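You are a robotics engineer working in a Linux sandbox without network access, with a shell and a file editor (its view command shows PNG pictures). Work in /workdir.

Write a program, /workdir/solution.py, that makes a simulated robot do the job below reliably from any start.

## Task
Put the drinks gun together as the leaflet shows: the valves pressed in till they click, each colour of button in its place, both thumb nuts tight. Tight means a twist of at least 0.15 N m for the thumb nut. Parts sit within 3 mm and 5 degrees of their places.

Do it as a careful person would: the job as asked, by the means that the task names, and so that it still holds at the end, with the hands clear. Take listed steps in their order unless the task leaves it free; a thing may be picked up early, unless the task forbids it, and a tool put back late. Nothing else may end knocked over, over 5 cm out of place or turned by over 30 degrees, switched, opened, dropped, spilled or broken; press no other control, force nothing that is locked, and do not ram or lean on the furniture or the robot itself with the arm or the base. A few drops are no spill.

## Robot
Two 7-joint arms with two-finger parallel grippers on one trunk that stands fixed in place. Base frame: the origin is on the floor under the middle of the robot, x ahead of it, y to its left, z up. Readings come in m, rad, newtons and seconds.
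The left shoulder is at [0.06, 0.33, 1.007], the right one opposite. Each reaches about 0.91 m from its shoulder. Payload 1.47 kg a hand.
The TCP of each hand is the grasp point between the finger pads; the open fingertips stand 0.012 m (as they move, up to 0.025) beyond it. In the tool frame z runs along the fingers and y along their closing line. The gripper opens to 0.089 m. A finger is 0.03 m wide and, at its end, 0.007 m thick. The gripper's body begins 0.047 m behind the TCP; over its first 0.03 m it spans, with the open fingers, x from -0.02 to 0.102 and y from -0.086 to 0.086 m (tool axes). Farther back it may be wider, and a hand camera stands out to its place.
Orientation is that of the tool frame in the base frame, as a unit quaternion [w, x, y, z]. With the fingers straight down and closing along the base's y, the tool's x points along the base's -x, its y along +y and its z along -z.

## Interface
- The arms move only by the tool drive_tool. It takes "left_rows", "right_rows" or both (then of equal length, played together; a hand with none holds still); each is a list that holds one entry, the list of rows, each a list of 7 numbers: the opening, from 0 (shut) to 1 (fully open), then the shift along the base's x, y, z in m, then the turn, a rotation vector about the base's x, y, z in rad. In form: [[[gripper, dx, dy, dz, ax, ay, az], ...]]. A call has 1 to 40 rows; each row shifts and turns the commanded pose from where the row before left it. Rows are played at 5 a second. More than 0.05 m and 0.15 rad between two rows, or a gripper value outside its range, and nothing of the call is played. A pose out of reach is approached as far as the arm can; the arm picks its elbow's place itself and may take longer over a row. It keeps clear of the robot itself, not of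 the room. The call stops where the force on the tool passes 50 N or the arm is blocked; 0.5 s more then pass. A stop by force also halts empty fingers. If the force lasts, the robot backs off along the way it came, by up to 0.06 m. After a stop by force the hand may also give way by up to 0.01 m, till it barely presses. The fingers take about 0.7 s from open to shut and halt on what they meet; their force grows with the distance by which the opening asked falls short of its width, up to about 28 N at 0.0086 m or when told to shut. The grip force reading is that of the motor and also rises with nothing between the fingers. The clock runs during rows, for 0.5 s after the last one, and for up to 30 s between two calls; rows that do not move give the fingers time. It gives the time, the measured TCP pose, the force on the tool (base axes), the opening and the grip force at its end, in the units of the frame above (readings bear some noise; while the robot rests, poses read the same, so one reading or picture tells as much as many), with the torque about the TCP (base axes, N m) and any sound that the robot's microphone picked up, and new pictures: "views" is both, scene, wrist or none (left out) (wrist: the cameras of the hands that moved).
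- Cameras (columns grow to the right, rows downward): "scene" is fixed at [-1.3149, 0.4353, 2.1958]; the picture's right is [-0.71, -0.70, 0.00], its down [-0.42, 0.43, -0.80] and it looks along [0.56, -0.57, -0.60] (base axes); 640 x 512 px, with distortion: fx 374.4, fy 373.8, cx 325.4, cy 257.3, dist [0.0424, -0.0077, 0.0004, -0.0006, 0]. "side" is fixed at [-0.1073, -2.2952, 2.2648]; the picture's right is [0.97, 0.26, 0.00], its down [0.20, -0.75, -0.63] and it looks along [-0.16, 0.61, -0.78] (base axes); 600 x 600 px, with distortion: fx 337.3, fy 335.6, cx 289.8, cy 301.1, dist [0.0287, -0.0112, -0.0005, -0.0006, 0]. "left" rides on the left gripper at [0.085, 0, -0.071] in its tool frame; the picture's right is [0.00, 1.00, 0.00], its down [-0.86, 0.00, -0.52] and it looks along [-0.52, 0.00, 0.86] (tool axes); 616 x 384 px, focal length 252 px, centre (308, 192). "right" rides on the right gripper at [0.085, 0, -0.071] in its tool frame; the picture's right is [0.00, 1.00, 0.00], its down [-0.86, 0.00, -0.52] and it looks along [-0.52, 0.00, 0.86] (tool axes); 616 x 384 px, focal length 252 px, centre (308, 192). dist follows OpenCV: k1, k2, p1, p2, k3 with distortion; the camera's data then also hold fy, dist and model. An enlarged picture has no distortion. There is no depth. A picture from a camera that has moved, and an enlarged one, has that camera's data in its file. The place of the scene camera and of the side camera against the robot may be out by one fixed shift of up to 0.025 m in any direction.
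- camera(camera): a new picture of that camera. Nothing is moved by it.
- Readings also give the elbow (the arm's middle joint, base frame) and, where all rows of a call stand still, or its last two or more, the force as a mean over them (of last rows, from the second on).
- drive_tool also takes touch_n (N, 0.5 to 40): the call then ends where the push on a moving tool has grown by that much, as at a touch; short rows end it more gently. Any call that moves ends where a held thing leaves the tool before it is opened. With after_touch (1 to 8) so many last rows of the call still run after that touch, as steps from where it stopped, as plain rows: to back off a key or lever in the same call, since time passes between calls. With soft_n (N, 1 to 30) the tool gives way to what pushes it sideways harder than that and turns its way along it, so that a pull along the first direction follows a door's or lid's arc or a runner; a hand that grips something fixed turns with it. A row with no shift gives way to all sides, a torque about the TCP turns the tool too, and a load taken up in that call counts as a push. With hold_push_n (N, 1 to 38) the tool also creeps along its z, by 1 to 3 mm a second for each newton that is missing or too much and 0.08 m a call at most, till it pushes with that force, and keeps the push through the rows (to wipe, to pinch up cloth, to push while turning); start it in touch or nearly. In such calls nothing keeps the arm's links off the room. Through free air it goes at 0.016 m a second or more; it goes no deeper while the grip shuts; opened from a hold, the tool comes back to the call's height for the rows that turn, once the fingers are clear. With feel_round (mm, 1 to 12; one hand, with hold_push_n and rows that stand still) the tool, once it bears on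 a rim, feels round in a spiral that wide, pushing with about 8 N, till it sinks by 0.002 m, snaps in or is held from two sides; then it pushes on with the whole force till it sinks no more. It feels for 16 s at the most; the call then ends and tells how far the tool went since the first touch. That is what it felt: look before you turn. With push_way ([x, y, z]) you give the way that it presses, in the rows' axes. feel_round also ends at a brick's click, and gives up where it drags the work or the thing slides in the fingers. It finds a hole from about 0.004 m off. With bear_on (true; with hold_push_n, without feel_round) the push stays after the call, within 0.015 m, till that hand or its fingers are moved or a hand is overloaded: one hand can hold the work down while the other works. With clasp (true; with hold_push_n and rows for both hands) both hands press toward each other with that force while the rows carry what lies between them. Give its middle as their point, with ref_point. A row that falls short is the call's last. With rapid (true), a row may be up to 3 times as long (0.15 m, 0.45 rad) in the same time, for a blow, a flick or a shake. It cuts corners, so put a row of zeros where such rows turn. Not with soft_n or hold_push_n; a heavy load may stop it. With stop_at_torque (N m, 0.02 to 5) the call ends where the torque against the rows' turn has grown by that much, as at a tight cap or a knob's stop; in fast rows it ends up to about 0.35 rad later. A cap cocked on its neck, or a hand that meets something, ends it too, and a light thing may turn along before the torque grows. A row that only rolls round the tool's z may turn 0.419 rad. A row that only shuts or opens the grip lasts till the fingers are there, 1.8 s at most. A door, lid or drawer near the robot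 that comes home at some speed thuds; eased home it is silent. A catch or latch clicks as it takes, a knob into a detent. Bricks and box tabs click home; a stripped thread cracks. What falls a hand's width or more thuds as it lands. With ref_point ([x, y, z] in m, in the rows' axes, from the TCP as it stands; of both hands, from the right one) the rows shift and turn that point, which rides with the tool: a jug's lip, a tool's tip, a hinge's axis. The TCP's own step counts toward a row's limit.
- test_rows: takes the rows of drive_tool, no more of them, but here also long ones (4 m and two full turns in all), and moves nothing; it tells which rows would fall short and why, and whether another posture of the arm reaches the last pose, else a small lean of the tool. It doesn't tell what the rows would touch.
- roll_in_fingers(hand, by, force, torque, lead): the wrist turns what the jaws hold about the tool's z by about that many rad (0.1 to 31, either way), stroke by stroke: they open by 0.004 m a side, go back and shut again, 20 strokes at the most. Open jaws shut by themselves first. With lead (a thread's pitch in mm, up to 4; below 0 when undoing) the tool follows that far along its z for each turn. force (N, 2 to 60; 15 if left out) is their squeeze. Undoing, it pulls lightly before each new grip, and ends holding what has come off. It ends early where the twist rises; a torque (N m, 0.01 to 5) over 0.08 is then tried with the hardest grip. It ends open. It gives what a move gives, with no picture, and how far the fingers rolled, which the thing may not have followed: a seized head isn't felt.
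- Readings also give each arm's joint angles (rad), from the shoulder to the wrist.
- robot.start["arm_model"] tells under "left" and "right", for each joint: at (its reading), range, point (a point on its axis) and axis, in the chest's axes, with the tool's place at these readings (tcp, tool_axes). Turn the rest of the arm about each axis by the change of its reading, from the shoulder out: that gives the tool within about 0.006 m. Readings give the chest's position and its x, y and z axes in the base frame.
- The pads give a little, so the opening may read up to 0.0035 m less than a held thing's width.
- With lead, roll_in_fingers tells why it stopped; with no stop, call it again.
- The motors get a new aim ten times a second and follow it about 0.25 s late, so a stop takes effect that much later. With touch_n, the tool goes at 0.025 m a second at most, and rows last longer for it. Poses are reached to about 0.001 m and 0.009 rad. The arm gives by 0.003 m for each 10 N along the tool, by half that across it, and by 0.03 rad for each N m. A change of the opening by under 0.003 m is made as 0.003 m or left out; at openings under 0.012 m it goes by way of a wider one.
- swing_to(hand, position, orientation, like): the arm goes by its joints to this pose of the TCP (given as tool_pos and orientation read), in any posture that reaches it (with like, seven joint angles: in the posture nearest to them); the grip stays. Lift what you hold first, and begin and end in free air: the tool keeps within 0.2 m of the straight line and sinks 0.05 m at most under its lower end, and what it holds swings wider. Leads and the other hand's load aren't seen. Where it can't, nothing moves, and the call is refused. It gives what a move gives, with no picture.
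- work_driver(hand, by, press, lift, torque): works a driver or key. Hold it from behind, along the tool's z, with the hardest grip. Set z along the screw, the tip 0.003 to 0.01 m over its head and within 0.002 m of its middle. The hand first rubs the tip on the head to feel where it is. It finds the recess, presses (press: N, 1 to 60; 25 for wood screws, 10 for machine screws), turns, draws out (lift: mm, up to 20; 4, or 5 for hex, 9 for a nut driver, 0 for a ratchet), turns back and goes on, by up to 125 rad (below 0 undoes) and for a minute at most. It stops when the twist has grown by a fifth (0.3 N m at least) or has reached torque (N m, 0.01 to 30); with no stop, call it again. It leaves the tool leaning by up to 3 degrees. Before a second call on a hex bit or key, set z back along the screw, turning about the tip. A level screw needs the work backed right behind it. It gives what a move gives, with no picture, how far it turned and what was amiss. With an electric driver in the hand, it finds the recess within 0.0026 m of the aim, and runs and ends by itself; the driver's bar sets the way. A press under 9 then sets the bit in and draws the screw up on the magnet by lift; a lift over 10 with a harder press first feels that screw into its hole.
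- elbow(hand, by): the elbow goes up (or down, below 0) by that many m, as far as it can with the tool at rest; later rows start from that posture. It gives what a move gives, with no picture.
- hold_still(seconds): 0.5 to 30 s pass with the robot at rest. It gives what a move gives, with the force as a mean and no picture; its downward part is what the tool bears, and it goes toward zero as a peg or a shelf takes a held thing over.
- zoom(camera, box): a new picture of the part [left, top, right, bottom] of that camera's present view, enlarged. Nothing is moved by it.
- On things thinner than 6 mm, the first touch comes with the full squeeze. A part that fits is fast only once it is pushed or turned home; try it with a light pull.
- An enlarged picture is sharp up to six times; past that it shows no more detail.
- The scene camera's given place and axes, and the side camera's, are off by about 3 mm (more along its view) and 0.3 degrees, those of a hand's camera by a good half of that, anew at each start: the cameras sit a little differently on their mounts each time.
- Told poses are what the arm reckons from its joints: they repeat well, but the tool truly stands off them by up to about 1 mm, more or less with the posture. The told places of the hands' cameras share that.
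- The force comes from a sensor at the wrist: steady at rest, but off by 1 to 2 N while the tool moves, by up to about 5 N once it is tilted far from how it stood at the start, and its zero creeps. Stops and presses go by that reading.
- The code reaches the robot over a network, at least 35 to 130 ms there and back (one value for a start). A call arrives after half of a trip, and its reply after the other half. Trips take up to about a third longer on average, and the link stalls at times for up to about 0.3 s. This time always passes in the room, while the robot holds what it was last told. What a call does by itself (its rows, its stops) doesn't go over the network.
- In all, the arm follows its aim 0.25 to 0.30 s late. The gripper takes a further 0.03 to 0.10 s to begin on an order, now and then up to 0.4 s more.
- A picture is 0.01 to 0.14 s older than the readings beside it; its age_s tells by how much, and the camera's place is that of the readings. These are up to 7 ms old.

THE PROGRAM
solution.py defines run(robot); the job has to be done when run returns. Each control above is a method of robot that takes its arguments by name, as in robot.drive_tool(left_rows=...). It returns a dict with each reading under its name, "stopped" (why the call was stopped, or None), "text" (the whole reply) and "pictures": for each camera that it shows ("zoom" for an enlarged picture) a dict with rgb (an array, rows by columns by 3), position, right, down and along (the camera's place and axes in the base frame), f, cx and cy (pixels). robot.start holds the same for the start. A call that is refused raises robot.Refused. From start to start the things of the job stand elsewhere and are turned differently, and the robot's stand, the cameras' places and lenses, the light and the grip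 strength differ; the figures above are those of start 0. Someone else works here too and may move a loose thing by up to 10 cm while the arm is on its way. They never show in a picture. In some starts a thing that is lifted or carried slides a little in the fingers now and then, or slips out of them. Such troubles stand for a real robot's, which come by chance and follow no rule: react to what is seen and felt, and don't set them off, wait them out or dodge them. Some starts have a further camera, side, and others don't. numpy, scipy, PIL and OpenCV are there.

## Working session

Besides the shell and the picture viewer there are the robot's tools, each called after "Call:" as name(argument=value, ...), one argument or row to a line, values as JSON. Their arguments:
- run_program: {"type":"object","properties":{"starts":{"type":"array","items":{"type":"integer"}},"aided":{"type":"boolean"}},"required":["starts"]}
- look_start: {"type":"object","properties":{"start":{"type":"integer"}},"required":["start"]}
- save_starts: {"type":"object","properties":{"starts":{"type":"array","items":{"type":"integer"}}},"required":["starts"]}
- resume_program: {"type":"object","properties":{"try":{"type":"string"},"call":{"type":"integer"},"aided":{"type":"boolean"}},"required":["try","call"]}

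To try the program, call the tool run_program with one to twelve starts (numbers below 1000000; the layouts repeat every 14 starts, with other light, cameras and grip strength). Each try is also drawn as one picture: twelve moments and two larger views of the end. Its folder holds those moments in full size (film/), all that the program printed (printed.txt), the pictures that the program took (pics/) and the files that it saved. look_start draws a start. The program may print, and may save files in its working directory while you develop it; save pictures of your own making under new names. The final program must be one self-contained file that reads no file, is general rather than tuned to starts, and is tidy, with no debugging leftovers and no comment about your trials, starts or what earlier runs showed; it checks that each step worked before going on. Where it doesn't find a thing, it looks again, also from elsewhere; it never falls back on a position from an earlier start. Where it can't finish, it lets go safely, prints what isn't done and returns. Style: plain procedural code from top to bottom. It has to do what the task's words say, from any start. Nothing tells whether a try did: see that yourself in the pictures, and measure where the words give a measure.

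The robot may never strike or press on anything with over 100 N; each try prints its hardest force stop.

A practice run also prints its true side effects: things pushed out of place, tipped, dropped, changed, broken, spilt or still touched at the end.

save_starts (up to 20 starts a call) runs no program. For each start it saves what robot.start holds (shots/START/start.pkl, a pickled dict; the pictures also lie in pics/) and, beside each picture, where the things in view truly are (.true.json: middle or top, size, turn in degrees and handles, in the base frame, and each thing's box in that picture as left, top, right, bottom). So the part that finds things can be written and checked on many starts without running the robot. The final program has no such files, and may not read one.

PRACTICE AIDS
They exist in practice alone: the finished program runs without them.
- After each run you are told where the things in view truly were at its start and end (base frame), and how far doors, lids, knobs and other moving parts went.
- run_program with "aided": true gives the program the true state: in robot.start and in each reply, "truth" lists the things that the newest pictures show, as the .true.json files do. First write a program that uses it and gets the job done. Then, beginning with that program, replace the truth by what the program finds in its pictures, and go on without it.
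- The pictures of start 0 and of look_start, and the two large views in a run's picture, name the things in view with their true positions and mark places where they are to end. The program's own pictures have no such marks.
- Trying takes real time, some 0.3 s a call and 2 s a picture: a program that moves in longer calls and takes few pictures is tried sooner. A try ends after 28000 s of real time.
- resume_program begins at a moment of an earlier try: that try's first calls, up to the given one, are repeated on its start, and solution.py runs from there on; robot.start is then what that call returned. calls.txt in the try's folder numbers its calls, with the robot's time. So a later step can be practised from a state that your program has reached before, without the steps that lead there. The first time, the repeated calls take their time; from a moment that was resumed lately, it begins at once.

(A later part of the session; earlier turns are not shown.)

```bash
cd /workdir && ls && md5sum final_v1.py solution.py && diff -r src src_v4 | head -300
```

```text
L
P
S
build.py
data
dev.py
devhooks.py
ed.py
final_v1.py
geo.py
lib0.py
mont.py
pics
runs
shots
show.py
solution.py
src
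src_old
src_v1
src_v2
src_v3
src_v4
start0
t1.py
t10.py
t11.py
t12.py
t13.py
t14.py
t15.py
t16.py
t17.py
t18.py
t19.py
t2.py
t20.py
t21.py
t22.py
t23.py
t24.py
t25.py
t26.py
t27.py
t28.py
t29.py
t3.py
t4.py
t5.py
t6.py
t7.py
t8.py
t9.py
x1.py
x10.py
x11.py
x12.py
x13.py
x14.py
x15.py
x16.py
x17.py
x18.py
x2.py
x3.py
x4.py
x5.py
x6.py
x7.py
x8.py
x9.py
xlib.py
c70ad81f322c47139c5a486085999e37  final_v1.py
bebf6a461f2844bfa2f1fcfad3a9af9d  solution.py
diff -r src/e_plan.py src_v4/e_plan.py
119,123d118
< def easier_hand(target):
<     """The least cost of reaching a pose and the hand that has it; changing hands counts a little."""
<     return min((reach_cost(hand, target) + 3 * (hand != state["working"]), hand) for hand in HANDS)
< 
< 
diff -r src/g_tip.py src_v4/g_tip.py
52c52
<         reach, hand = easier_hand((middle, tool))
---
>         reach, hand = min((reach_cost(hand, (middle, tool)) + 3 * (hand != state["working"]), hand) for hand in HANDS)
72,74c72,74
< def approach_to(target, yaw, points, blocks):
<     """A path to a pose, from above or else level along yaw, and what it costs for want of room."""
<     cost, behind = crowding(points, target, solid(blocks)), (target[0] - 0.04 * heading(yaw), target[1])
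---
> def approach_to(target, points, blocks):
>     """A path to a pose, from above or else from behind, and what it costs for want of room."""
>     cost, behind = crowding(points, target, solid(blocks)), (target[0] - 0.04 * heading(yaw_of(target[1])), target[1])
89,90c89
<             points = np.vstack([hand_points(opening), between_pads])
<             approach, cost = approach_to(grip["target"], grip["yaw"], points, blocks)
---
>             approach, cost = approach_to(grip["target"], np.vstack([hand_points(opening), between_pads]), blocks)
127,151d125
< def sweep_postures(place):
<     """The cost, hand, yaw and tool axes of the postures that reach a place; rolled, the fingers fit lower gaps."""
<     found = []
<     for yaw, tilt in itertools.product(np.radians(np.arange(0, 360, 15)), (0, 0.3, 0.6, 0.9, 1.0, 1.08, 1.15)):
<         reach, hand = easier_hand((place, leaning(yaw, tilt)))
<         for roll in np.radians((0, 45, -45, 70, -70, 90, -90) if tilt > 0.5 else (0,)) if reach < np.inf else ():
<             found.append((reach + 3 * tilt + 4 * abs(roll), hand, yaw, leaning(yaw, tilt) @ about_z(roll)))
<     return sorted(found, key=lambda posture: posture[0])
< 
< 
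< def crowns_of(part):
<     """The highest points of a part, by which a fingertip can draw it along."""
<     kind, (place, axes) = part["kind"], part["pose"]
<     if kind in PLATES:
<         face = [[x, y, part_height(kind)] for x in (-0.012, 0.012) for y in (-0.02, 0, 0.02)]
<         return place + np.array(face) @ axes.T
<     slices = [(radius, bottom + share * (top - bottom)) for radius, bottom, top in STACKS[kind]
<               for share in ((0.15, 0.5, 0.85) if top - bottom > 3 * MM else ())]
<     if abs(axes[2, 2]) > 0.97:
<         return middle_of(kind, place, axes)[None] + UP * part_height(kind) / 2
<     outward = unit(UP - axes[2, 2] * axes[:, 2])
<     crowns = np.array([place + height * axes[:, 2] + radius * outward for radius, height in slices])
<     return crowns[crowns[:, 2] > crowns[:, 2].max() - 3 * MM]
< 
< 
155,156c129,136
<     outline, crowns = place + part_points(part["kind"]) @ axes.T, crowns_of(part)
<     low = np.append(outline.mean(axis=0)[:2], outline[:, 2].min() + min(3.5 * MM, 0.4 * part_height(part["kind"])))
---
>     outline = place + part_points(part["kind"]) @ axes.T
>     crowns = np.array(part_blocks(part["kind"], place, axes))[:, [0, 1, -1]]
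>     top, low = crowns[:, 2].max(), np.append(outline.mean(axis=0)[:2], outline[:, 2].min())
>     low[2] += min(3.5 * MM, 0.4 * part_height(part["kind"]))
>     if part["kind"] in PLATES:
>         face = [[x, y, part_height(part["kind"])] for x in (-0.012, 0.012) for y in (-0.02, 0, 0.02)]
>         crowns = place + np.array(face) @ axes.T
>         top = crowns[:, 2].min()
158,159c138,143
<     for effort, hand, yaw, tool in sweep_postures(low):
<         placed, entries = points @ tool.T, {}
---
>     for (cost, shift), quarter, tilt in itertools.product(shifts, range(4), (0, 0.3, 0.6, 0.9, 1.15)):
>         if cost > best["cost"]:
>             break
>         way = unit(shift)
>         tool = leaning(np.arctan2(way[1], way[0]) + quarter * np.pi / 2, tilt)
>         placed = points @ tool.T
161,177c145,156
<         front = (placed + low - tip)[placed[:, 2] + low[2] - tip[2] < crowns[:, 2].min()]
<         for cost, shift in shifts:
<             way = unit(shift)
<             back = (front @ way).max(initial=low @ way) - (outline @ way).min() + 3 * MM
<             askew = abs(wrap(np.arctan2(way[1], way[0]) - yaw, np.pi / 2))
<             rolling = np.linalg.norm(np.cross(shift, axes[:, 2])) * (abs(axes[2, 2]) < 0.9)
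<             strokes = [(20 * askew, low - tip - back * way, shift + 3 * MM * way, 0.0)] * bool(askew < 0.3)
<             strokes += [(0, crown - tip + 3 * MM * UP, shift, 3 * MM) for crown in crowns if rolling < 0.021]
<             for extra, start, stroke, press in strokes:
<                 total, key = effort + cost + extra + 200 * rolling, tuple(start.round(4))
<                 if total < best["cost"] and key not in entries:
<                     entries[key] = approach_to((start, tool), yaw, points, blocks)
<                 if total >= best["cost"] or total + entries[key][1] >= best["cost"]:
<                     continue
<                 way_back, leaving = approach_to((start + stroke, tool), yaw, points, blocks)
<                 midway = crowding(points, (start + stroke / 2 - press * UP, tool), blocks)
<                 total += max(entries[key][1], leaving, midway)
---
>         placed += low - tip
>         back = (placed[placed[:, 2] < top] @ way).max(initial=low @ way) - (outline @ way).min() + 3 * MM
>         strokes = [(low - tip - back * way, shift + 3 * MM * way, 0.0)]
>         rolling = np.linalg.norm(np.cross(shift, axes[:, 2])) * (abs(axes[2, 2]) < 0.9)
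>         strokes += [(crown - tip, shift, 3 * MM) for crown in crowns if crown[2] > top - 3 * MM and rolling < 0.015]
>         for (start, stroke, press), hand in itertools.product(strokes, HANDS):
>             ends = (start, tool), (start + stroke, tool)
>             total = cost + 3 * tilt + 200 * rolling + 3 * (hand != state["working"])
>             total += max(reach_cost(hand, end) for end in ends)
>             if total < best["cost"]:
>                 (way_in, entering), (way_back, leaving) = (approach_to(end, points, blocks) for end in ends)
>                 total += max(entering, leaving, crowding(points, between(*ends, 0.5), blocks))
179c158
<                     best = {"cost": total, "hand": hand, "in": entries[key][0], "out": way_back[::-1], "press": press}
---
>                     best = {"cost": total, "hand": hand, "in": way_in, "out": way_back[::-1], "press": press}
241c220
<     if go(hand, *sweep["in"][1:], pace=5 * MM, touch_n=4):
---
>     if go(hand, *[raised(step, sweep["press"]) for step in sweep["in"][1:]], pace=5 * MM, touch_n=4):
249c228
<     move(hand, *[(place + short, axes) for place, axes in sweep["out"]], pace=7 * MM)
---
>     move(hand, *[(place + short + sweep["press"] * UP, axes) for place, axes in sweep["out"]], pace=7 * MM)
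287,288c266,267
<     if room(hand_points(state["jaws"][hand]), (place, axes), solid(obstacles()[1:])) < -3 * MM and axes[2, 2] > -0.85:
<         place = place - 0.04 * unit(axes[:, 2] * [1, 1, 0])
---
>     if room(hand_points(state["jaws"][hand]), (place, axes), solid(obstacles()[1:])) < -3 * MM and axes[2, 0] > 0.8:
>         place = place - 0.04 * heading(yaw_of(axes))
```

```bash
cd /workdir && ./S runs/035_start* | head -150
```

```text
== runs/035_start1
[57] DROP valve [-118. -32. -50.]
[83] locate valve [634.27 -16.99 741.1 ] [ 0.39 -0.92 0.02] 0.469 gap -2.163 False
[87] REGRIP valve right 15.265 yaw 1.767 tilt 0.95 -0.35 axis [-0.57 -0. -0.82] 2 0.01 0.023
[107] locate valve [ 642.72 -161.44 745.88] [-0. 0. 1.] 0.649 gap -1.189 False
[134] DROP orange button [-123. -35. -56.]
[160] locate orange button [620.9 -71. 738.82] [-0. -0. -1.] 0.716 gap -1.216 False
[161] SWEEP orange button left 22.116 [14.14 14.14 0. ] 0.003 yaw 0.0 0.0 2 2
[173] locate orange button [622.29 -69.23 738.64] [-0. 0. -1.] 0.664 gap -1.72 False
[173] SWEEP orange button left 21.616 [14.14 14.14 0. ] 0.003 yaw -0.262 0.0 2 2
[185] locate orange button [623.17 -67.96 739.15] [ 0. -0. -1.] 0.663 gap -1.069 False
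[185] SWEEP orange button left 21.447 [17.32 10. 0. ] 0.003 yaw -0.524 0.0 2 2
[197] locate orange button [624.95 -67.55 738.29] [-0. -0. -1.] 0.678 gap -1.857 False
[197] SWEEP orange button left 21.531 [17.32 10. 0. ] 0.003 yaw -0.785 0.0 2 2
[209] locate orange button [625.48 -67.46 738.41] [ 0. -0. -1.] 0.637 gap -1.746 False
[209] SWEEP orange button left 21.736 [17.32 10. 0. ] 0.003 yaw 0.262 0.0 2 2
[221] locate orange button [626.7 -66.5 738.3] [-0. -0. -1.] 0.683 gap -2.056 False
[221] SWEEP orange button left 22.009 [8.49 8.49 0. ] 0.003 yaw -1.047 0.0 2 2
[233] locate orange button [627.12 -65.53 738.11] [ 0. 0. -1.] 0.707 gap -2.11 False
[233] SWEEP orange button left 21.433 [8.49 8.49 0. ] 0.003 yaw 0.0 0.0 2 2
[245] locate orange button [627.86 -65.04 738.25] [-0. -0. -1.] 0.707 gap -1.789 False
[245] SWEEP orange button left 22.049 [8.49 8.49 0. ] 0.003 yaw -1.833 0.0 2 2
[257] locate orange button [628.23 -64.19 738.49] [-0. -0. -1.] 0.698 gap -1.686 False
[257] TROUBLE orange button no hand has the room and the reach to take it and put it in
[257] FAILED orange button
[272] DROP yellow button [-95. -35. -49.]
[346] locate yellow button [663.81 -67.2 739.44] [ 0.03 0.99 -0.16] 0.573 gap -1.336 False
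[415] SWEEP yellow button right 28.265 [ -6. -10.39 0. ] 0.003 yaw 0.0 0.565 2 2
[427] locate yellow button [659.72 -68.5 738.38] [ 0.06 0.99 -0.11] 0.634 gap -2.036 False
[427] SWEEP yellow button right 25.654 [ -3.11 -11.59 0. ] 0.003 yaw 1.571 0.0 2 2
[439] locate yellow button [659.59 -71.62 738.03] [ 0.05 0.99 -0.12] 0.636 gap -2.461 False
[440] REGRIP yellow button right 23.529 yaw 6.13 tilt 0.0 0.0 axis [-0.1 -0.99 0.12] 2 0.019 0.032
[460] locate yellow button [545.56 -64.88 738.81] [-0.96 -0.25 -0.07] 0.604 gap -1.732 False
[461] REGRIP yellow button right 4.571 yaw 0.258 tilt 1.2 -0.35 axis [-0.42 0. -0.91] 2 0.016 0.029
[481] locate yellow button [521.04 -88.95 738.61] [-0. -0. 1.] 0.73 gap -1.583 False
[628] locate valve [532.37 104.59 748.73] [-0. -0. 1.] 0.625 gap -10.359 False
== runs/035_start13
[58] DROP nut [-112. 36. -45.]
[85] locate nut [393.76 498.85 741.59] [-0. 0. -1.] 0.57 gap 0.358 False
[87] REGRIP nut left 19.175 yaw 5.864 tilt 1.1 -0.35 axis [-0.89 -0. 0.45] 2 0.013 0.026
[107] locate nut [468.01 269.96 741.27] [-0.96 -0.27 -0.01] 0.516 gap -0.416 False
[108] REGRIP nut left 1.077 yaw 0.274 tilt 1.2 -0.35 axis [-0.37 -0. -0.93] 2 0.023 0.036
[111] TROUBLE nut swing_to was refused: it found no way there; nothing moved
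[132] REGRIP nut left 1.077 yaw 0.274 tilt 1.2 -0.35 axis [-0.37 -0. -0.93] 2 0.023 0.036
[135] TROUBLE nut swing_to was refused: it found no way there; nothing moved
[156] REGRIP nut left 1.077 yaw 0.274 tilt 1.2 -0.35 axis [-0.37 -0. -0.93] 2 0.023 0.036
[159] TROUBLE nut swing_to was refused: it found no way there; nothing moved
[180] REGRIP nut left 1.077 yaw 0.274 tilt 1.2 -0.35 axis [-0.37 -0. -0.93] 2 0.023 0.036
[183] TROUBLE nut swing_to was refused: it found no way there; nothing moved
[204] REGRIP nut left 1.077 yaw 0.274 tilt 1.2 -0.35 axis [-0.37 -0. -0.93] 2 0.023 0.036
[207] TROUBLE nut swing_to was refused: it found no way there; nothing moved
[207] FAILED nut
[220] DROP valve [-115. 34. -46.]
[327] locate valve [408.33 473.16 740.9 ] [-0.86 -0.52 0.03] 0.388 gap -1.216 False
[365] REGRIP valve left 21.262 yaw 2.218 tilt -0.2 -0.2 axis [ 0.1 -0.99 -0.05] 2 0.031 0.044
[413] locate valve [308.22 429.85 735.25] [-0.89 0.46 0. ] 0.506 gap -1.882 False
[421] REGRIP valve left 11.153 yaw 5.593 tilt 1.2 -0.35 axis [-0.36 -0. -0.93] 2 0.01 0.023
[441] locate valve [358.7 621.98 745.64] [0. 0. 1.] 0.619 gap -0.023 False
[480] DROP blue button [-127. 34. -45.]
[508] locate blue button [396.84 482.55 738.16] [-0.49 0.68 -0.54] 0.568 gap -3.303 False
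[512] REGRIP blue button left 15.951 yaw 5.331 tilt 0.25 -0.326 axis [-0.95 -0. 0.32] 2 0.019 0.032
[532] locate blue button [498.71 340.27 737.9 ] [-1. 0.02 -0.07] 0.578 gap -1.176 False
[538] REGRIP blue button left 4.515 yaw 6.263 tilt 1.2 -0.35 axis [-0.43 -0. -0.9 ] 2 0.016 0.029
[575] locate blue button [484.59 359.41 738.01] [-0. -0. 1.] 0.677 gap -0.73 False
[614] DROP white button [-113. 35. -46.]
[638] locate white button [401.03 505.67 738.29] [ 0. -0. -1.] 0.646 gap -0.775 False
[640] REGRIP white button left 20.576 yaw -0.093 tilt 1.1 -0.35 axis [-0.89 -0. 0.45] 2 0.019 0.032
[665] locate white button [587.92 325.88 737.85] [0.7 0.68 0.21] 0.487 gap -3.311 False
[666] REGRIP white button left 2.139 yaw 0.774 tilt 0.0 1.2 axis [ 0.98 -0. -0.21] 2 0.016 0.029
[686] locate white button [517.97 322.85 737.31] [ 0. -0. -1.] 0.628 gap -1.453 False
[687] REGRIP white button left 17.265 yaw -0.058 tilt -0.35 1.2 axis [0.34 0. 0.94] 2 0.019 0.032
[707] locate white button [606.66 343.03 737.59] [ 0.68 0.72 -0.12] 0.551 gap -1.52 False
[708] REGRIP white button left 6.573 yaw 0.814 tilt -0.2 1.2 axis [ 1. -0. -0.08] 2 0.019 0.032
[728] locate white button [588.13 321.08 737.29] [-0. -0. 1.] 0.606 gap -1.381 False
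[760] DROP nut [-135. 35. -53.]
[784] locate nut [390.4 496.68 741.43] [ 0. -0. -1.] 0.551 gap 0.2 False
[785] SWEEP nut left 22.633 [22.5 38.97 0. ] 0.003 yaw 0.785 0.0 2 2
[797] TROUBLE nut it did not stay where it was put
[822] locate nut [389.75 495.57 740.74] [ 0. 0. -1.] 0.541 gap -0.439 False
[824] REGRIP nut left 22.251 yaw 2.408 tilt -0.2 1.2 axis [0.2 0. 0.98] 2 0.016 0.029
[844] locate nut [663.45 389.53 741.01] [ 0.52 0.86 -0.01] 0.563 gap -0.745 False
[845] REGRIP nut left 7.024 yaw 1.026 tilt -0.2 1.2 axis [ 0.98 -0. -0.19] 2 0.023 0.036
[865] locate nut [535.41 303.92 740.19] [-0. -0. 1.] 0.587 gap -0.997 False
== runs/035_start4
[57] DROP valve [-104. 36. -51.]
[83] locate valve [650. 66.39 739.49] [-0.64 0.73 -0.22] 0.478 gap 0.422 False
[85] REGRIP valve right 19.054 yaw 8.361 tilt 0.0 0.231 axis [0.97 0. 0.23] 2 0.01 0.023
[105] locate valve [521. 93.08 737.16] [ 0.47 -0.88 0.03] 0.526 gap -1.051 False
[106] REGRIP valve right 12.498 yaw 2.057 tilt 0.0 0.032 axis [-1. -0. -0.03] 2 0.014 0.027
[126] locate valve [520.08 91.48 736.6 ] [-0.73 -0.68 0.01] 0.502 gap -1.21 False
[127] REGRIP valve right 2.772 yaw 0.751 tilt 1.2 -0.35 axis [-0.36 -0. -0.93] 2 0.01 0.023
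[152] locate valve [519.84 64.31 745.2 ] [ 0. -0. 1.] 0.702 gap -1.076 False
[179] DROP white button [-139. -34. -51.]
[203] locate white button [639.26 -65.13 738.43] [ 0. 0. -1.] 0.618 gap -0.931 False
[205] REGRIP white button right 17.286 yaw 0.638 tilt 1.2 -0.35 axis [-0.93 0. 0.36] 2 0.019 0.032
[225] locate white button [ 597.57 -111.39 738.63] [-0.99 -0.01 -0.17] 0.54 gap -1.404 False
[226] REGRIP white button right 5.083 yaw 0.009 tilt 1.2 -0.35 axis [-0.51 -0. -0.86] 2 0.016 0.029
[246] locate white button [ 596.82 -110.29 737.93] [-0. -0. 1.] 0.67 gap -1.381 False
[273] DROP red button [-134. -35. -46.]
[297] locate red button [602.26 -94.73 738.45] [ 0.05 1. -0.08] 0.693 gap -1.218 False
[299] REGRIP red button right 12.357 yaw 1.523 tilt 0.0 0.076 axis [1. 0. 0.08] 2 0.016 0.029
[319] locate red button [ 522.36 -160.18 738. ] [-0.88 0.47 -0.07] 0.626 gap -1.726 False
[320] REGRIP red button right 5.531 yaw 5.797 tilt 1.2 -0.35 axis [-0.43 -0. -0.91] 2 0.016 0.029
[340] locate red button [ 521.84 -161.21 737.71] [ 0. -0. 1.] 0.757 gap -1.578 False
[367] DROP green button [-121. -36. -47.]
[391] locate green button [625.91 -98.88 738.44] [ 0.51 0.85 -0.11] 0.653 gap -1.172 False
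[393] REGRIP green button right 12.12 yaw 1.033 tilt 0.0 0.11 axis [ 0.99 -0. 0.11] 2 0.019 0.032
[413] locate green button [ 673.79 -108.49 739.76] [-0.3 -0.23 0.93] 0.414 gap -2.433 False
[414] REGRIP green button right 0.036 yaw 0.647 tilt 0.25 -0.138 axis [-0.14 0. -0.99] 2 0.016 0.029
[434] locate green button [ 663.83 -107.16 738.02] [-0.39 0.92 -0.08] 0.676 gap -1.607 False
[435] REGRIP green button right 12.667 yaw 5.115 tilt 0.0 -0.081 axis [-1. -0. 0.08] 2 0.019 0.032
[455] locate green button [ 672.41 -109.5 737.88] [-1. -0.03 -0.09] 0.56 gap -1.66 False
[456] REGRIP green button right 4.713 yaw 0.032 tilt 1.2 -0.35 axis [-0.45 -0. -0.89] 2 0.016 0.029
[476] locate green button [ 676.71 -109.7 737.98] [ 0. -0. 1.] 0.709 gap -1.281 False
== runs/035_start6
[44] DROP nut [-131. 35. -53.]
[68] locate nut [609.11 90.32 739.97] [ 0. 0. -1.] 0.585 gap -1.458 False
[70] REGRIP nut left 16.32 yaw 5.499 tilt 1.1 -0.35 axis [-0.89 0. 0.45] 2 0.013 0.026
[90] locate nut [640.98 212.85 740.49] [-0.56 0.83 -0.05] 0.535 gap -1.666 False
[91] REGRIP nut left 10.254 yaw 5.303 tilt 1.2 -0.35 axis [-0.41 -0. -0.91] 2 0.023 0.036
[111] locate nut [642. 217.83 740.39] [ 0. -0. 1.] 0.6 gap -0.835 False
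[141] DROP valve [-101. 35. -48.]
[165] locate valve [644.99 65.87 735.84] [-0.98 0.21 0.02] 0.478 gap -1.547 False
[166] SWEEP valve left 26.059 [-43.47 11.65 0. ] 0.003 yaw -1.309 0.296 2 2
[178] TROUBLE valve it did not stay where it was put
[203] locate valve [645.28 65.85 736.27] [-0.98 0.21 0. ] 0.448 gap -0.883 False
[204] SWEEP valve left 26.363 [-43.47 11.65 0. ] 0.003 yaw -1.571 0.296 2 2
[216] TROUBLE valve it did not stay where it was put
[241] locate valve [645.21 65.67 735.84] [-0.98 0.19 0.01] 0.471 gap -1.495 False
[242] SWEEP valve left 26.589 [-43.47 11.65 0. ] 0.003 yaw -1.571 0.296 2 2
[254] TROUBLE valve it did not stay where it was put
[279] locate valve [646.96 65.13 735.88] [-0.99 0.11 -0. ] 0.462 gap -1.246 False
[280] SWEEP valve left 28.07 [-43.47 11.65 0. ] 0.003 yaw -1.833 0.296 2 2
[292] TROUBLE valve it did not stay where it was put
[317] locate valve [647.72 64.64 735.84] [-1. 0.06 0.03] 0.477 gap -1.739 False
[319] REGRIP valve left 27.508 yaw 4.545 tilt 0.75 0.75 axis [0.1 0.99 0.05] 2 0.031 0.044
[339] locate valve [ 518.87 -134.71 735.81] [-0.92 0.4 0. ] 0.52 gap -1.365 False
[340] REGRIP valve left 3.517 yaw 5.877 tilt 1.2 -0.35 axis [-0.36 -0. -0.93] 2 0.01 0.023
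[360] locate valve [ 518.88 -131.79 745.48] [-0. -0. 1.] 0.682 gap -0.244 False
[387] DROP red button [-133. 36. -56.]
[411] locate red button [625.71 78.78 737.11] [ 0. -0. -1.] 0.726 gap -1.799 False
[412] SWEEP red button left 22.935 [-20. 0. 0.] 0.003 yaw -1.047 0.0 2 2
[424] locate red button [622.62 77.09 737.26] [-0. 0. -1.] 0.658 gap -1.53 False
[424] SWEEP red button left 22.738 [-11.59 3.11 0. ] 0.003 yaw -1.309 0.0 2 2
[436] locate red button [620.2 77.08 737.9 ] [ 0. 0. -1.] 0.717 gap -0.925 False
[436] SWEEP red button left 22.772 [-11.59 3.11 0. ] 0.003 yaw -1.571 0.0 2 2
[448] locate red button [616.72 76.98 737.04] [-0. 0. -1.] 0.674 gap -1.737 False
[448] SWEEP red button left 22.459 [-11.59 3.11 0. ] 0.003 yaw -1.047 0.0 2 2
[460] locate red button [613.22 76.36 737.5 ] [ 0. 0. -1.] 0.665 gap -1.272 False
[461] REGRIP red button left 22.63 yaw 5.57 tilt 1.1 -0.35 axis [-0.89 0. 0.45] 2 0.019 0.032
```

```bash
cd /workdir && cp final_v1.py solution.py && cat src/g_tip.py
```

```text
# ---------------------------------------------------------------- setting parts right

def bite(kind, offset, turned):
    """Where the two pads meet a round part, and how much of its length they then hold.

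    The part's pose is given in the tool's axes, from the middle of the pads' ends.
    """
    def under_pads(points, margin):
        return (np.abs(points[..., 0]) < 0.015 - margin) & (points[..., 2] < -margin)

    heights = np.arange(0.5 * MM, part_height(kind), MM)
    radii = STACKS[kind][np.searchsorted(STACKS[kind][:, 2], heights), 0]
    core = offset + heights[:, None] * turned[:, 2]
    skin = core[:, None] + radii[:, None, None] * (circle(0, 0, 0, 1, 24)[:, :3] @ turned.T)
    covered = skin[under_pads(skin, -MM), 1]
    if not len(covered):
        return 0.0, 0.0, 0.0
    low, high = covered.min(), covered.max()
    if abs(turned[1, 2]) < 0.01:
        return low, high, MM * np.sum(under_pads(core, 1.5 * MM) & (2 * radii > high - low - 3.2 * MM))
    ends = [np.abs(skin[..., 1] - end) < 1.5 * MM for end in (low, high)]
    return low, high, 16 * MM * min(under_pads(skin[end], MM).mean() for end in ends)


def way_down(kind, offset, turned):
    """The tilt at which best to set down a part held so, and what that costs: least if it then stands."""
    axis = turned[:, 2]
    upright = np.arctan2(axis[0], -axis[2])
    for further, slack, cost in ((0, 0.3 if kind == "button" else 0.26, 0), (np.pi / 2, 0.25, 12),
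                                 (-np.pi / 2, 0.25, 12), (np.pi, 0.2, 24)):
        wanted = wrap(upright + further)
        tilt = np.clip(wanted, TILTS[0], TILTS[-1])
        up = UP @ leaning(0, tilt)
        spare = -0.015 * abs(up[0]) - ((offset + part_points(kind) @ turned.T) @ up).min()
        if abs(tilt - wanted) <= slack and spare > (-2 if cost else 1.5) * MM:
            return tilt, cost + 12 * abs(tilt - wanted) + max(0, 3 - spare / MM)
    return 0.0, np.inf


def loose_grips(part):
    """The ways to grip a round part however it lies, each with what it costs to set the part right from there.

    A part that lies nearly square to the pads is taken to come square; another one can only be moved.
    """
    kind, (place, axes) = part["kind"], part["pose"]
    middle, lowest = middle_of(kind, place, axes), (place + part_points(kind) @ axes.T)[:, 2].min()
    for angle, tilt in itertools.product(np.radians(np.arange(0, 360, 12)), TILTS):
        yaw = np.arctan2(axes[1, 2], axes[0, 2]) + angle
        tool = leaning(yaw, tilt)
        reach, hand = easier_hand((middle, tool))
        if not np.isfinite(reach):
            continue
        turned = tool.T @ axes
        askew = abs(turned[1, 2])
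        if askew < 0.22:
            turned = Rotation.align_vectors([turned[:, 2] * [1, 0, 1]], [turned[:, 2]])[0].as_matrix() @ turned
        for ahead, height in itertools.product(np.arange(-21, 22, 3.0), (2, 4, 5.4, 7, 10, 14, 19)):
            corner = np.append(middle[:2], lowest + height * MM) + ahead * MM * heading(yaw)
            tips = corner + tool[:, 0] * (0.015 if tilt >= 0 else -0.015)
            offset = (middle - tips) @ tool - middle_of(kind, 0, turned)
            low, high, length = bite(kind, offset, turned)
            if length >= 5 * MM and high - low > 9 * MM:
                end_tilt, cost = way_down(kind, offset, turned) if askew < 0.22 else (tilt, 18 + 6 * (askew < 0.97))
                shift = np.array([0, (low + high) / 2, -fingertip(high - low)])
                yield {"cost": cost + reach + 15 * askew * (askew < 0.22) + max(0, 5 - length / (2 * MM)), "hand": hand,
                       "yaw": yaw, "target": (tips + tool @ shift, tool), "width": high - low,
                       "in_hand": (offset - shift, turned), "end_tilt": end_tilt}


def approach_to(target, yaw, points, blocks):
    """A path to a pose, from above or else level along yaw, and what it costs for want of room."""
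    cost, behind = crowding(points, target, solid(blocks)), (target[0] - 0.04 * heading(yaw), target[1])
    if np.isfinite(cost) or not np.isfinite(crowding(points, target, blocks)):
        return [raised(target, 0.04), target], cost
    path = [raised(behind, 0.04), behind, target]
    return path, 3 + max(crowding(points, step, blocks) for step in steps_along(path))


def best_grips(part):
    """The best few grips for which there is room, each with an opening and an approach."""
    blocks, found = obstacles(part), []
    for grip in sorted(loose_grips(part), key=lambda grip: grip["cost"]):
        if not np.isfinite(grip["cost"]) or (len(found) > 5 and grip["cost"] > found[5]["cost"]):
            break
        between_pads = np.vstack([pad_points(share * grip["width"]) for share in (0.0, 0.5, 1.0)])
        for opening, extra in ((grip["width"] + 13 * MM, 0), (grip["width"] + 8 * MM, 4)):
            points = np.vstack([hand_points(opening), between_pads])
            approach, cost = approach_to(grip["target"], grip["yaw"], points, blocks)
            if np.isfinite(cost):
                found.append(dict(grip, cost=grip["cost"] + cost + extra, opening=opening, approach=approach))
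        found.sort(key=lambda grip: grip["cost"])
    return found[:6]


def ways_out(part, outline, blocks):
    """Level shifts, the best first and each with its cost, that give a part more room and keep it on its support."""
    kind, foot, found = part["kind"], outline[:, 2].min(), []
    walls, hands = blocks[blocks[:, -1] > foot + 2.5 * MM], np.zeros((0, 3))
    if kind in PLATES:
        walls = walls[(gaps(outline * [1, 1, 0], solid(walls)).min(axis=0) > 0) | (walls[:, -1] > outline[:, 2].max())]
        picks = [pick_pose(part, angle, (0.65, 0, 0, 5 * MM)) for angle in (0, np.pi)]
        place, axes = min(picks, key=lambda pick: min(reach_cost(hand, pick) for hand in HANDS))
        hands = place + hand_points(GRIPS[kind]["take"]) @ axes.T

    def hindrance(shift):
        if kind in PLATES:
            return 600 * (4 * MM - gaps(hands + shift, solid(blocks[1:])).min(axis=0)).clip(0).sum()
        return 400 * (0.025 - gaps(outline + shift, solid(walls)).min(axis=1, initial=1.0)).clip(0).mean()

    def farthest(shift):
        return ((outline + shift - state["gun"][0]) @ state["gun"][1][:, 0]).max()

    for angle, length in itertools.product(np.radians(np.arange(0, 360, 15)), (0.012, 0.02, 0.03, 0.045, 0.06, 0.08)):
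        shift = length * heading(angle)
        clear = gaps(outline + np.linspace(0, shift, 12)[:, None], walls).min(axis=(1, 2), initial=1.0)
        under = np.append(outline.mean(axis=0)[:2], foot - 13 * MM - REST_HEIGHT * (kind in PLATES)) + shift
        x, y, _ = (under - state["gun"][0]) @ state["gun"][1]
        supported = gaps(under, solid(blocks)).min() < -8 * MM and x > -0.24 and abs(y) < 0.24
        free = clear.min() > min(clear[0], 0) - 2.5 * MM and farthest(shift) < max(0.095, farthest(0))
        if supported and free and hindrance(shift) < min(hindrance(0) - 0.6, 0.9 * hindrance(0)):
            found.append((20 + hindrance(shift) + 50 * length - clear.min().clip(None, 0) / MM, shift))
    return sorted(found, key=lambda way: way[0])


def sweep_postures(place):
    """The cost, hand, yaw and tool axes of the postures that reach a place; rolled, the fingers fit lower gaps."""
    found = []
    for yaw, tilt in itertools.product(np.radians(np.arange(0, 360, 15)), (0, 0.3, 0.6, 0.9, 1.0, 1.08, 1.15)):
        reach, hand = easier_hand((place, leaning(yaw, tilt)))
        for roll in np.radians((0, 45, -45, 70, -70, 90, -90) if tilt > 0.5 else (0,)) if reach < np.inf else ():
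            found.append((reach + 3 * tilt + 4 * abs(roll), hand, yaw, leaning(yaw, tilt) @ about_z(roll)))
    return sorted(found, key=lambda posture: posture[0])


def crowns_of(part):
    """The highest points of a part, by which a fingertip can draw it along."""
    kind, (place, axes) = part["kind"], part["pose"]
    if kind in PLATES:
        face = [[x, y, part_height(kind)] for x in (-0.012, 0.012) for y in (-0.02, 0, 0.02)]
        return place + np.array(face) @ axes.T
    slices = [(radius, bottom + share * (top - bottom)) for radius, bottom, top in STACKS[kind]
              for share in ((0.15, 0.5, 0.85) if top - bottom > 3 * MM else ())]
    if abs(axes[2, 2]) > 0.97:
        return middle_of(kind, place, axes)[None] + UP * part_height(kind) / 2
    outward = unit(UP - axes[2, 2] * axes[:, 2])
    crowns = np.array([place + height * axes[:, 2] + radius * outward for radius, height in slices])
    return crowns[crowns[:, 2] > crowns[:, 2].max() - 3 * MM]


def best_sweep(part):
    """The best way for the shut fingertips to push a hemmed-in part out from behind, or to draw it out by its top."""
    (place, axes), blocks, points, best = part["pose"], obstacles(part), hand_points(0.0), {"cost": np.inf}
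    outline, crowns = place + part_points(part["kind"]) @ axes.T, crowns_of(part)
    low = np.append(outline.mean(axis=0)[:2], outline[:, 2].min() + min(3.5 * MM, 0.4 * part_height(part["kind"])))
    shifts = ways_out(part, outline, blocks)
    for effort, hand, yaw, tool in sweep_postures(low):
        placed, entries = points @ tool.T, {}
        tip = placed[placed[:, 2] < placed[:, 2].min() + 0.1 * MM].mean(axis=0)
        front = (placed + low - tip)[placed[:, 2] + low[2] - tip[2] < crowns[:, 2].min()]
        for cost, shift in shifts:
            way = unit(shift)
            back = (front @ way).max(initial=low @ way) - (outline @ way).min() + 3 * MM
            askew = abs(wrap(np.arctan2(way[1], way[0]) - yaw, np.pi / 2))
            rolling = np.linalg.norm(np.cross(shift, axes[:, 2])) * (abs(axes[2, 2]) < 0.9)
            strokes = [(20 * askew, low - tip - back * way, shift + 3 * MM * way, 0.0)] * bool(askew < 0.3)
            strokes += [(0, crown - tip + 3 * MM * UP, shift, 3 * MM) for crown in crowns if rolling < 0.021]
            for extra, start, stroke, press in strokes:
                total, key = effort + cost + extra + 200 * rolling, tuple(start.round(4))
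                if total < best["cost"] and key not in entries:
                    entries[key] = approach_to((start, tool), yaw, points, blocks)
                if total >= best["cost"] or total + entries[key][1] >= best["cost"]:
                    continue
                way_back, leaving = approach_to((start + stroke, tool), yaw, points, blocks)
                midway = crowding(points, (start + stroke / 2 - press * UP, tool), blocks)
                total += max(entries[key][1], leaving, midway)
                if total < best["cost"]:
                    best = {"cost": total, "hand": hand, "in": entries[key][0], "out": way_back[::-1], "press": press}
    return best


def next_grip_cost(hand, spot, axis, blocks):
    """How awkward it will be to stand up a part that lies at a spot, which takes a nearly level hand at its top end."""
    yaw, opening = np.arctan2(-axis[1], -axis[0]), GRIPS[state["held"]["kind"]]["take"]
    cost = pose_cost(hand, corner_pose(spot + 4 * MM * UP, yaw, TILTS[-1], opening), hand_points(opening), blocks)
    return min(cost, 20 + 8 * abs(wrap(yaw - bearing(hand, spot))))


def clear_spot(hand, tilt):
    """The tool's pose, at this tilt, for setting the held round part down where it is easy to take again."""
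    blocks, options, (offset, turned) = obstacles(), [], state["held"]["in_hand"]
    points = np.vstack([hand_points(state["held"]["width"] + 9 * MM), load_points()])
    for x, y in itertools.product(np.arange(-0.235, 0.05, 0.025), np.arange(-0.2, 0.22, 0.025)):
        spot = on_gun([x, y, -GUN_HEIGHT])
        space = gaps(spot[None], solid(blocks[1:])).min()
        for swivel in (0, 0.4, -0.4, 0.8, -0.8, 1.3, -1.3, 1.8, -1.8, 2.3, -2.3) if space > 0.022 else ():
            axes = leaning(bearing(hand, spot) + swivel, tilt)
            place = spot - axes @ middle_of(state["held"]["kind"], offset, turned)
            place[2] = spot[2] - (points @ axes.T)[:, 2].min()
            cost = pose_cost(hand, (place, axes), points, blocks[1:]) + max(0, 5 - space / 0.01) ** 2
            axis = axes @ turned[:, 2]
            if np.isfinite(cost):
                cost += next_grip_cost(hand, spot, axis, blocks) if abs(axis[2]) < 0.8 else 0
                options.append((cost + 6 * np.linalg.norm(place - pose(hand)[0]), (place, axes)))
    options = [target for _, target in sorted(options, key=lambda option: option[0])]
    if not options:
        raise Trouble("there is no free spot to set it down")
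    return next((target for target in options[:40:4] if reachable(hand, [raised(target, 0.06), target])), options[0])


def set_down(hand, target):
    """Lower the held part to a pose of the tool till it touches, let it go and rise. Gives its middle."""
    travel(hand, raised(target, 0.04))
    move(hand, raised(target, 9 * MM), pace=0.02, settle=2)
    feel_down(hand, 15 * MM, touch=2.0)
    middle, opening = middle_of(state["held"]["kind"], *held_pose(hand)), state["held"]["width"] + 9 * MM
    state["held"] = None
    set_jaws(hand, opening)
    lift(hand, 0.045)
    return middle


def find_again(part, point):
    """Measure a part that has just been put at a point, and count it among the loose ones. Gives it anew."""
    state["loose"] = [other for other in state["loose"] if other is not part]
    part = locate(part["name"], point, yaw_of(part["pose"][1]))
    if part is None:
        raise Trouble("it did not stay where it was put")
    state["loose"].append(part)
    return part


def sweep_out(part, sweep):
    """Move a part along its support with the shut fingertips. Gives it anew."""
    hand, start, end = sweep["hand"], sweep["in"][-1], sweep["out"][0]
    log("SWEEP", part["name"], hand, sweep["cost"], (end[0] - start[0]) / MM, sweep["press"], "yaw", yaw_of(start[1]), start[1][2, 0], len(sweep["in"]), len(sweep["out"]))  #DEV
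    use(hand)
    state["mishaps"].append(start)
    come_to(hand, sweep["in"][0], 0.0, yaw_of(state["gun"][1]))
    if go(hand, *sweep["in"][1:], pace=5 * MM, touch_n=4):
        raise Trouble("the fingers met something on their way to it")
    if sweep["press"]:
        feel_down(hand, 2 * sweep["press"], touch=2.0)
    if sweep["press"] and part["kind"] in PLATES:
        bear_down(hand, 7)
    go(hand, (state["aim"][hand][0] + end[0] - start[0], end[1]), pace=4 * MM, touch_n=7 + 7 * (part["kind"] in PLATES))
    short = (pose(hand)[0] - end[0]) * [1, 1, 0]
    move(hand, *[(place + short, axes) for place, axes in sweep["out"]], pace=7 * MM)
    return find_again(part, middle_of(part["kind"], *part["pose"]) + end[0] - start[0] + short)


def set_right(part, grips):
    """Move a round part that has fallen over, or stands awkwardly, a step nearer to standing free. Gives it anew."""
    hand = grips[0]["hand"]
    use(hand)
    if hand not in state["calibrated"]:
        look_down(part["pose"][0], 0.25, yaw_of(state["gun"][1]), hand)
    grip = next((grip for grip in grips if grip["hand"] == hand and reachable(hand, grip["approach"])), grips[0])
    log("REGRIP", part["name"], hand, grip["cost"], "yaw", grip["yaw"], "tilt", np.arctan2(grip["target"][1][2, 0], -grip["target"][1][2, 2]), grip["end_tilt"], "axis", grip["in_hand"][1][:, 2], len(grip["approach"]), grip["width"], grip["opening"])  #DEV
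    come_to(hand, grip["approach"][0], grip["opening"], yaw_of(state["gun"][1]))
    seen = part["pose"][0]
    measure_loose(hand, part)
    approach = [(place + part["pose"][0] - seen, axes) for place, axes in grip["approach"]]
    move(hand, approach[0], settle=1)
    grasp(hand, part, approach, grip["width"], 0.025, grip["in_hand"])
    state["held"]["end_tilt"] = grip["end_tilt"]
    move(hand, *[raised(step, 1.5 * MM) for step in approach[::-1]], pace=7 * MM)
    return find_again(part, set_down(hand, clear_spot(hand, grip["end_tilt"])))


def back_off():
    """After trouble: rise, and set down what the hand still holds where it can be taken again."""
    hand, held = state["working"], state["held"]
    if holding(hand) and not go(hand, raised(pose(hand), 0.045), pace=5 * MM, touch_n=12):
        offset, turned = held["in_hand"]
        if held["kind"] in PLATES:
            axes = held["pose"][1] @ turned.T
            set_down(hand, (held["pose"][0] - axes @ offset, axes))
        else:
            set_down(hand, clear_spot(hand, held.get("end_tilt", np.arctan2(turned[0, 2], -turned[2, 2]))))
        return
    state["held"] = None
    if state["jaws"][hand] == 0:
        set_jaws(hand, min(float(reading(hand, "opening")) + 6 * MM, FULL_OPENING))
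    place, axes = pose(hand)
    if room(hand_points(state["jaws"][hand]), (place, axes), solid(obstacles()[1:])) < -3 * MM and axes[2, 2] > -0.85:
        place = place - 0.04 * unit(axes[:, 2] * [1, 1, 0])
    go(hand, (place, axes), raised((place, axes), 0.045), pace=0.01)
```

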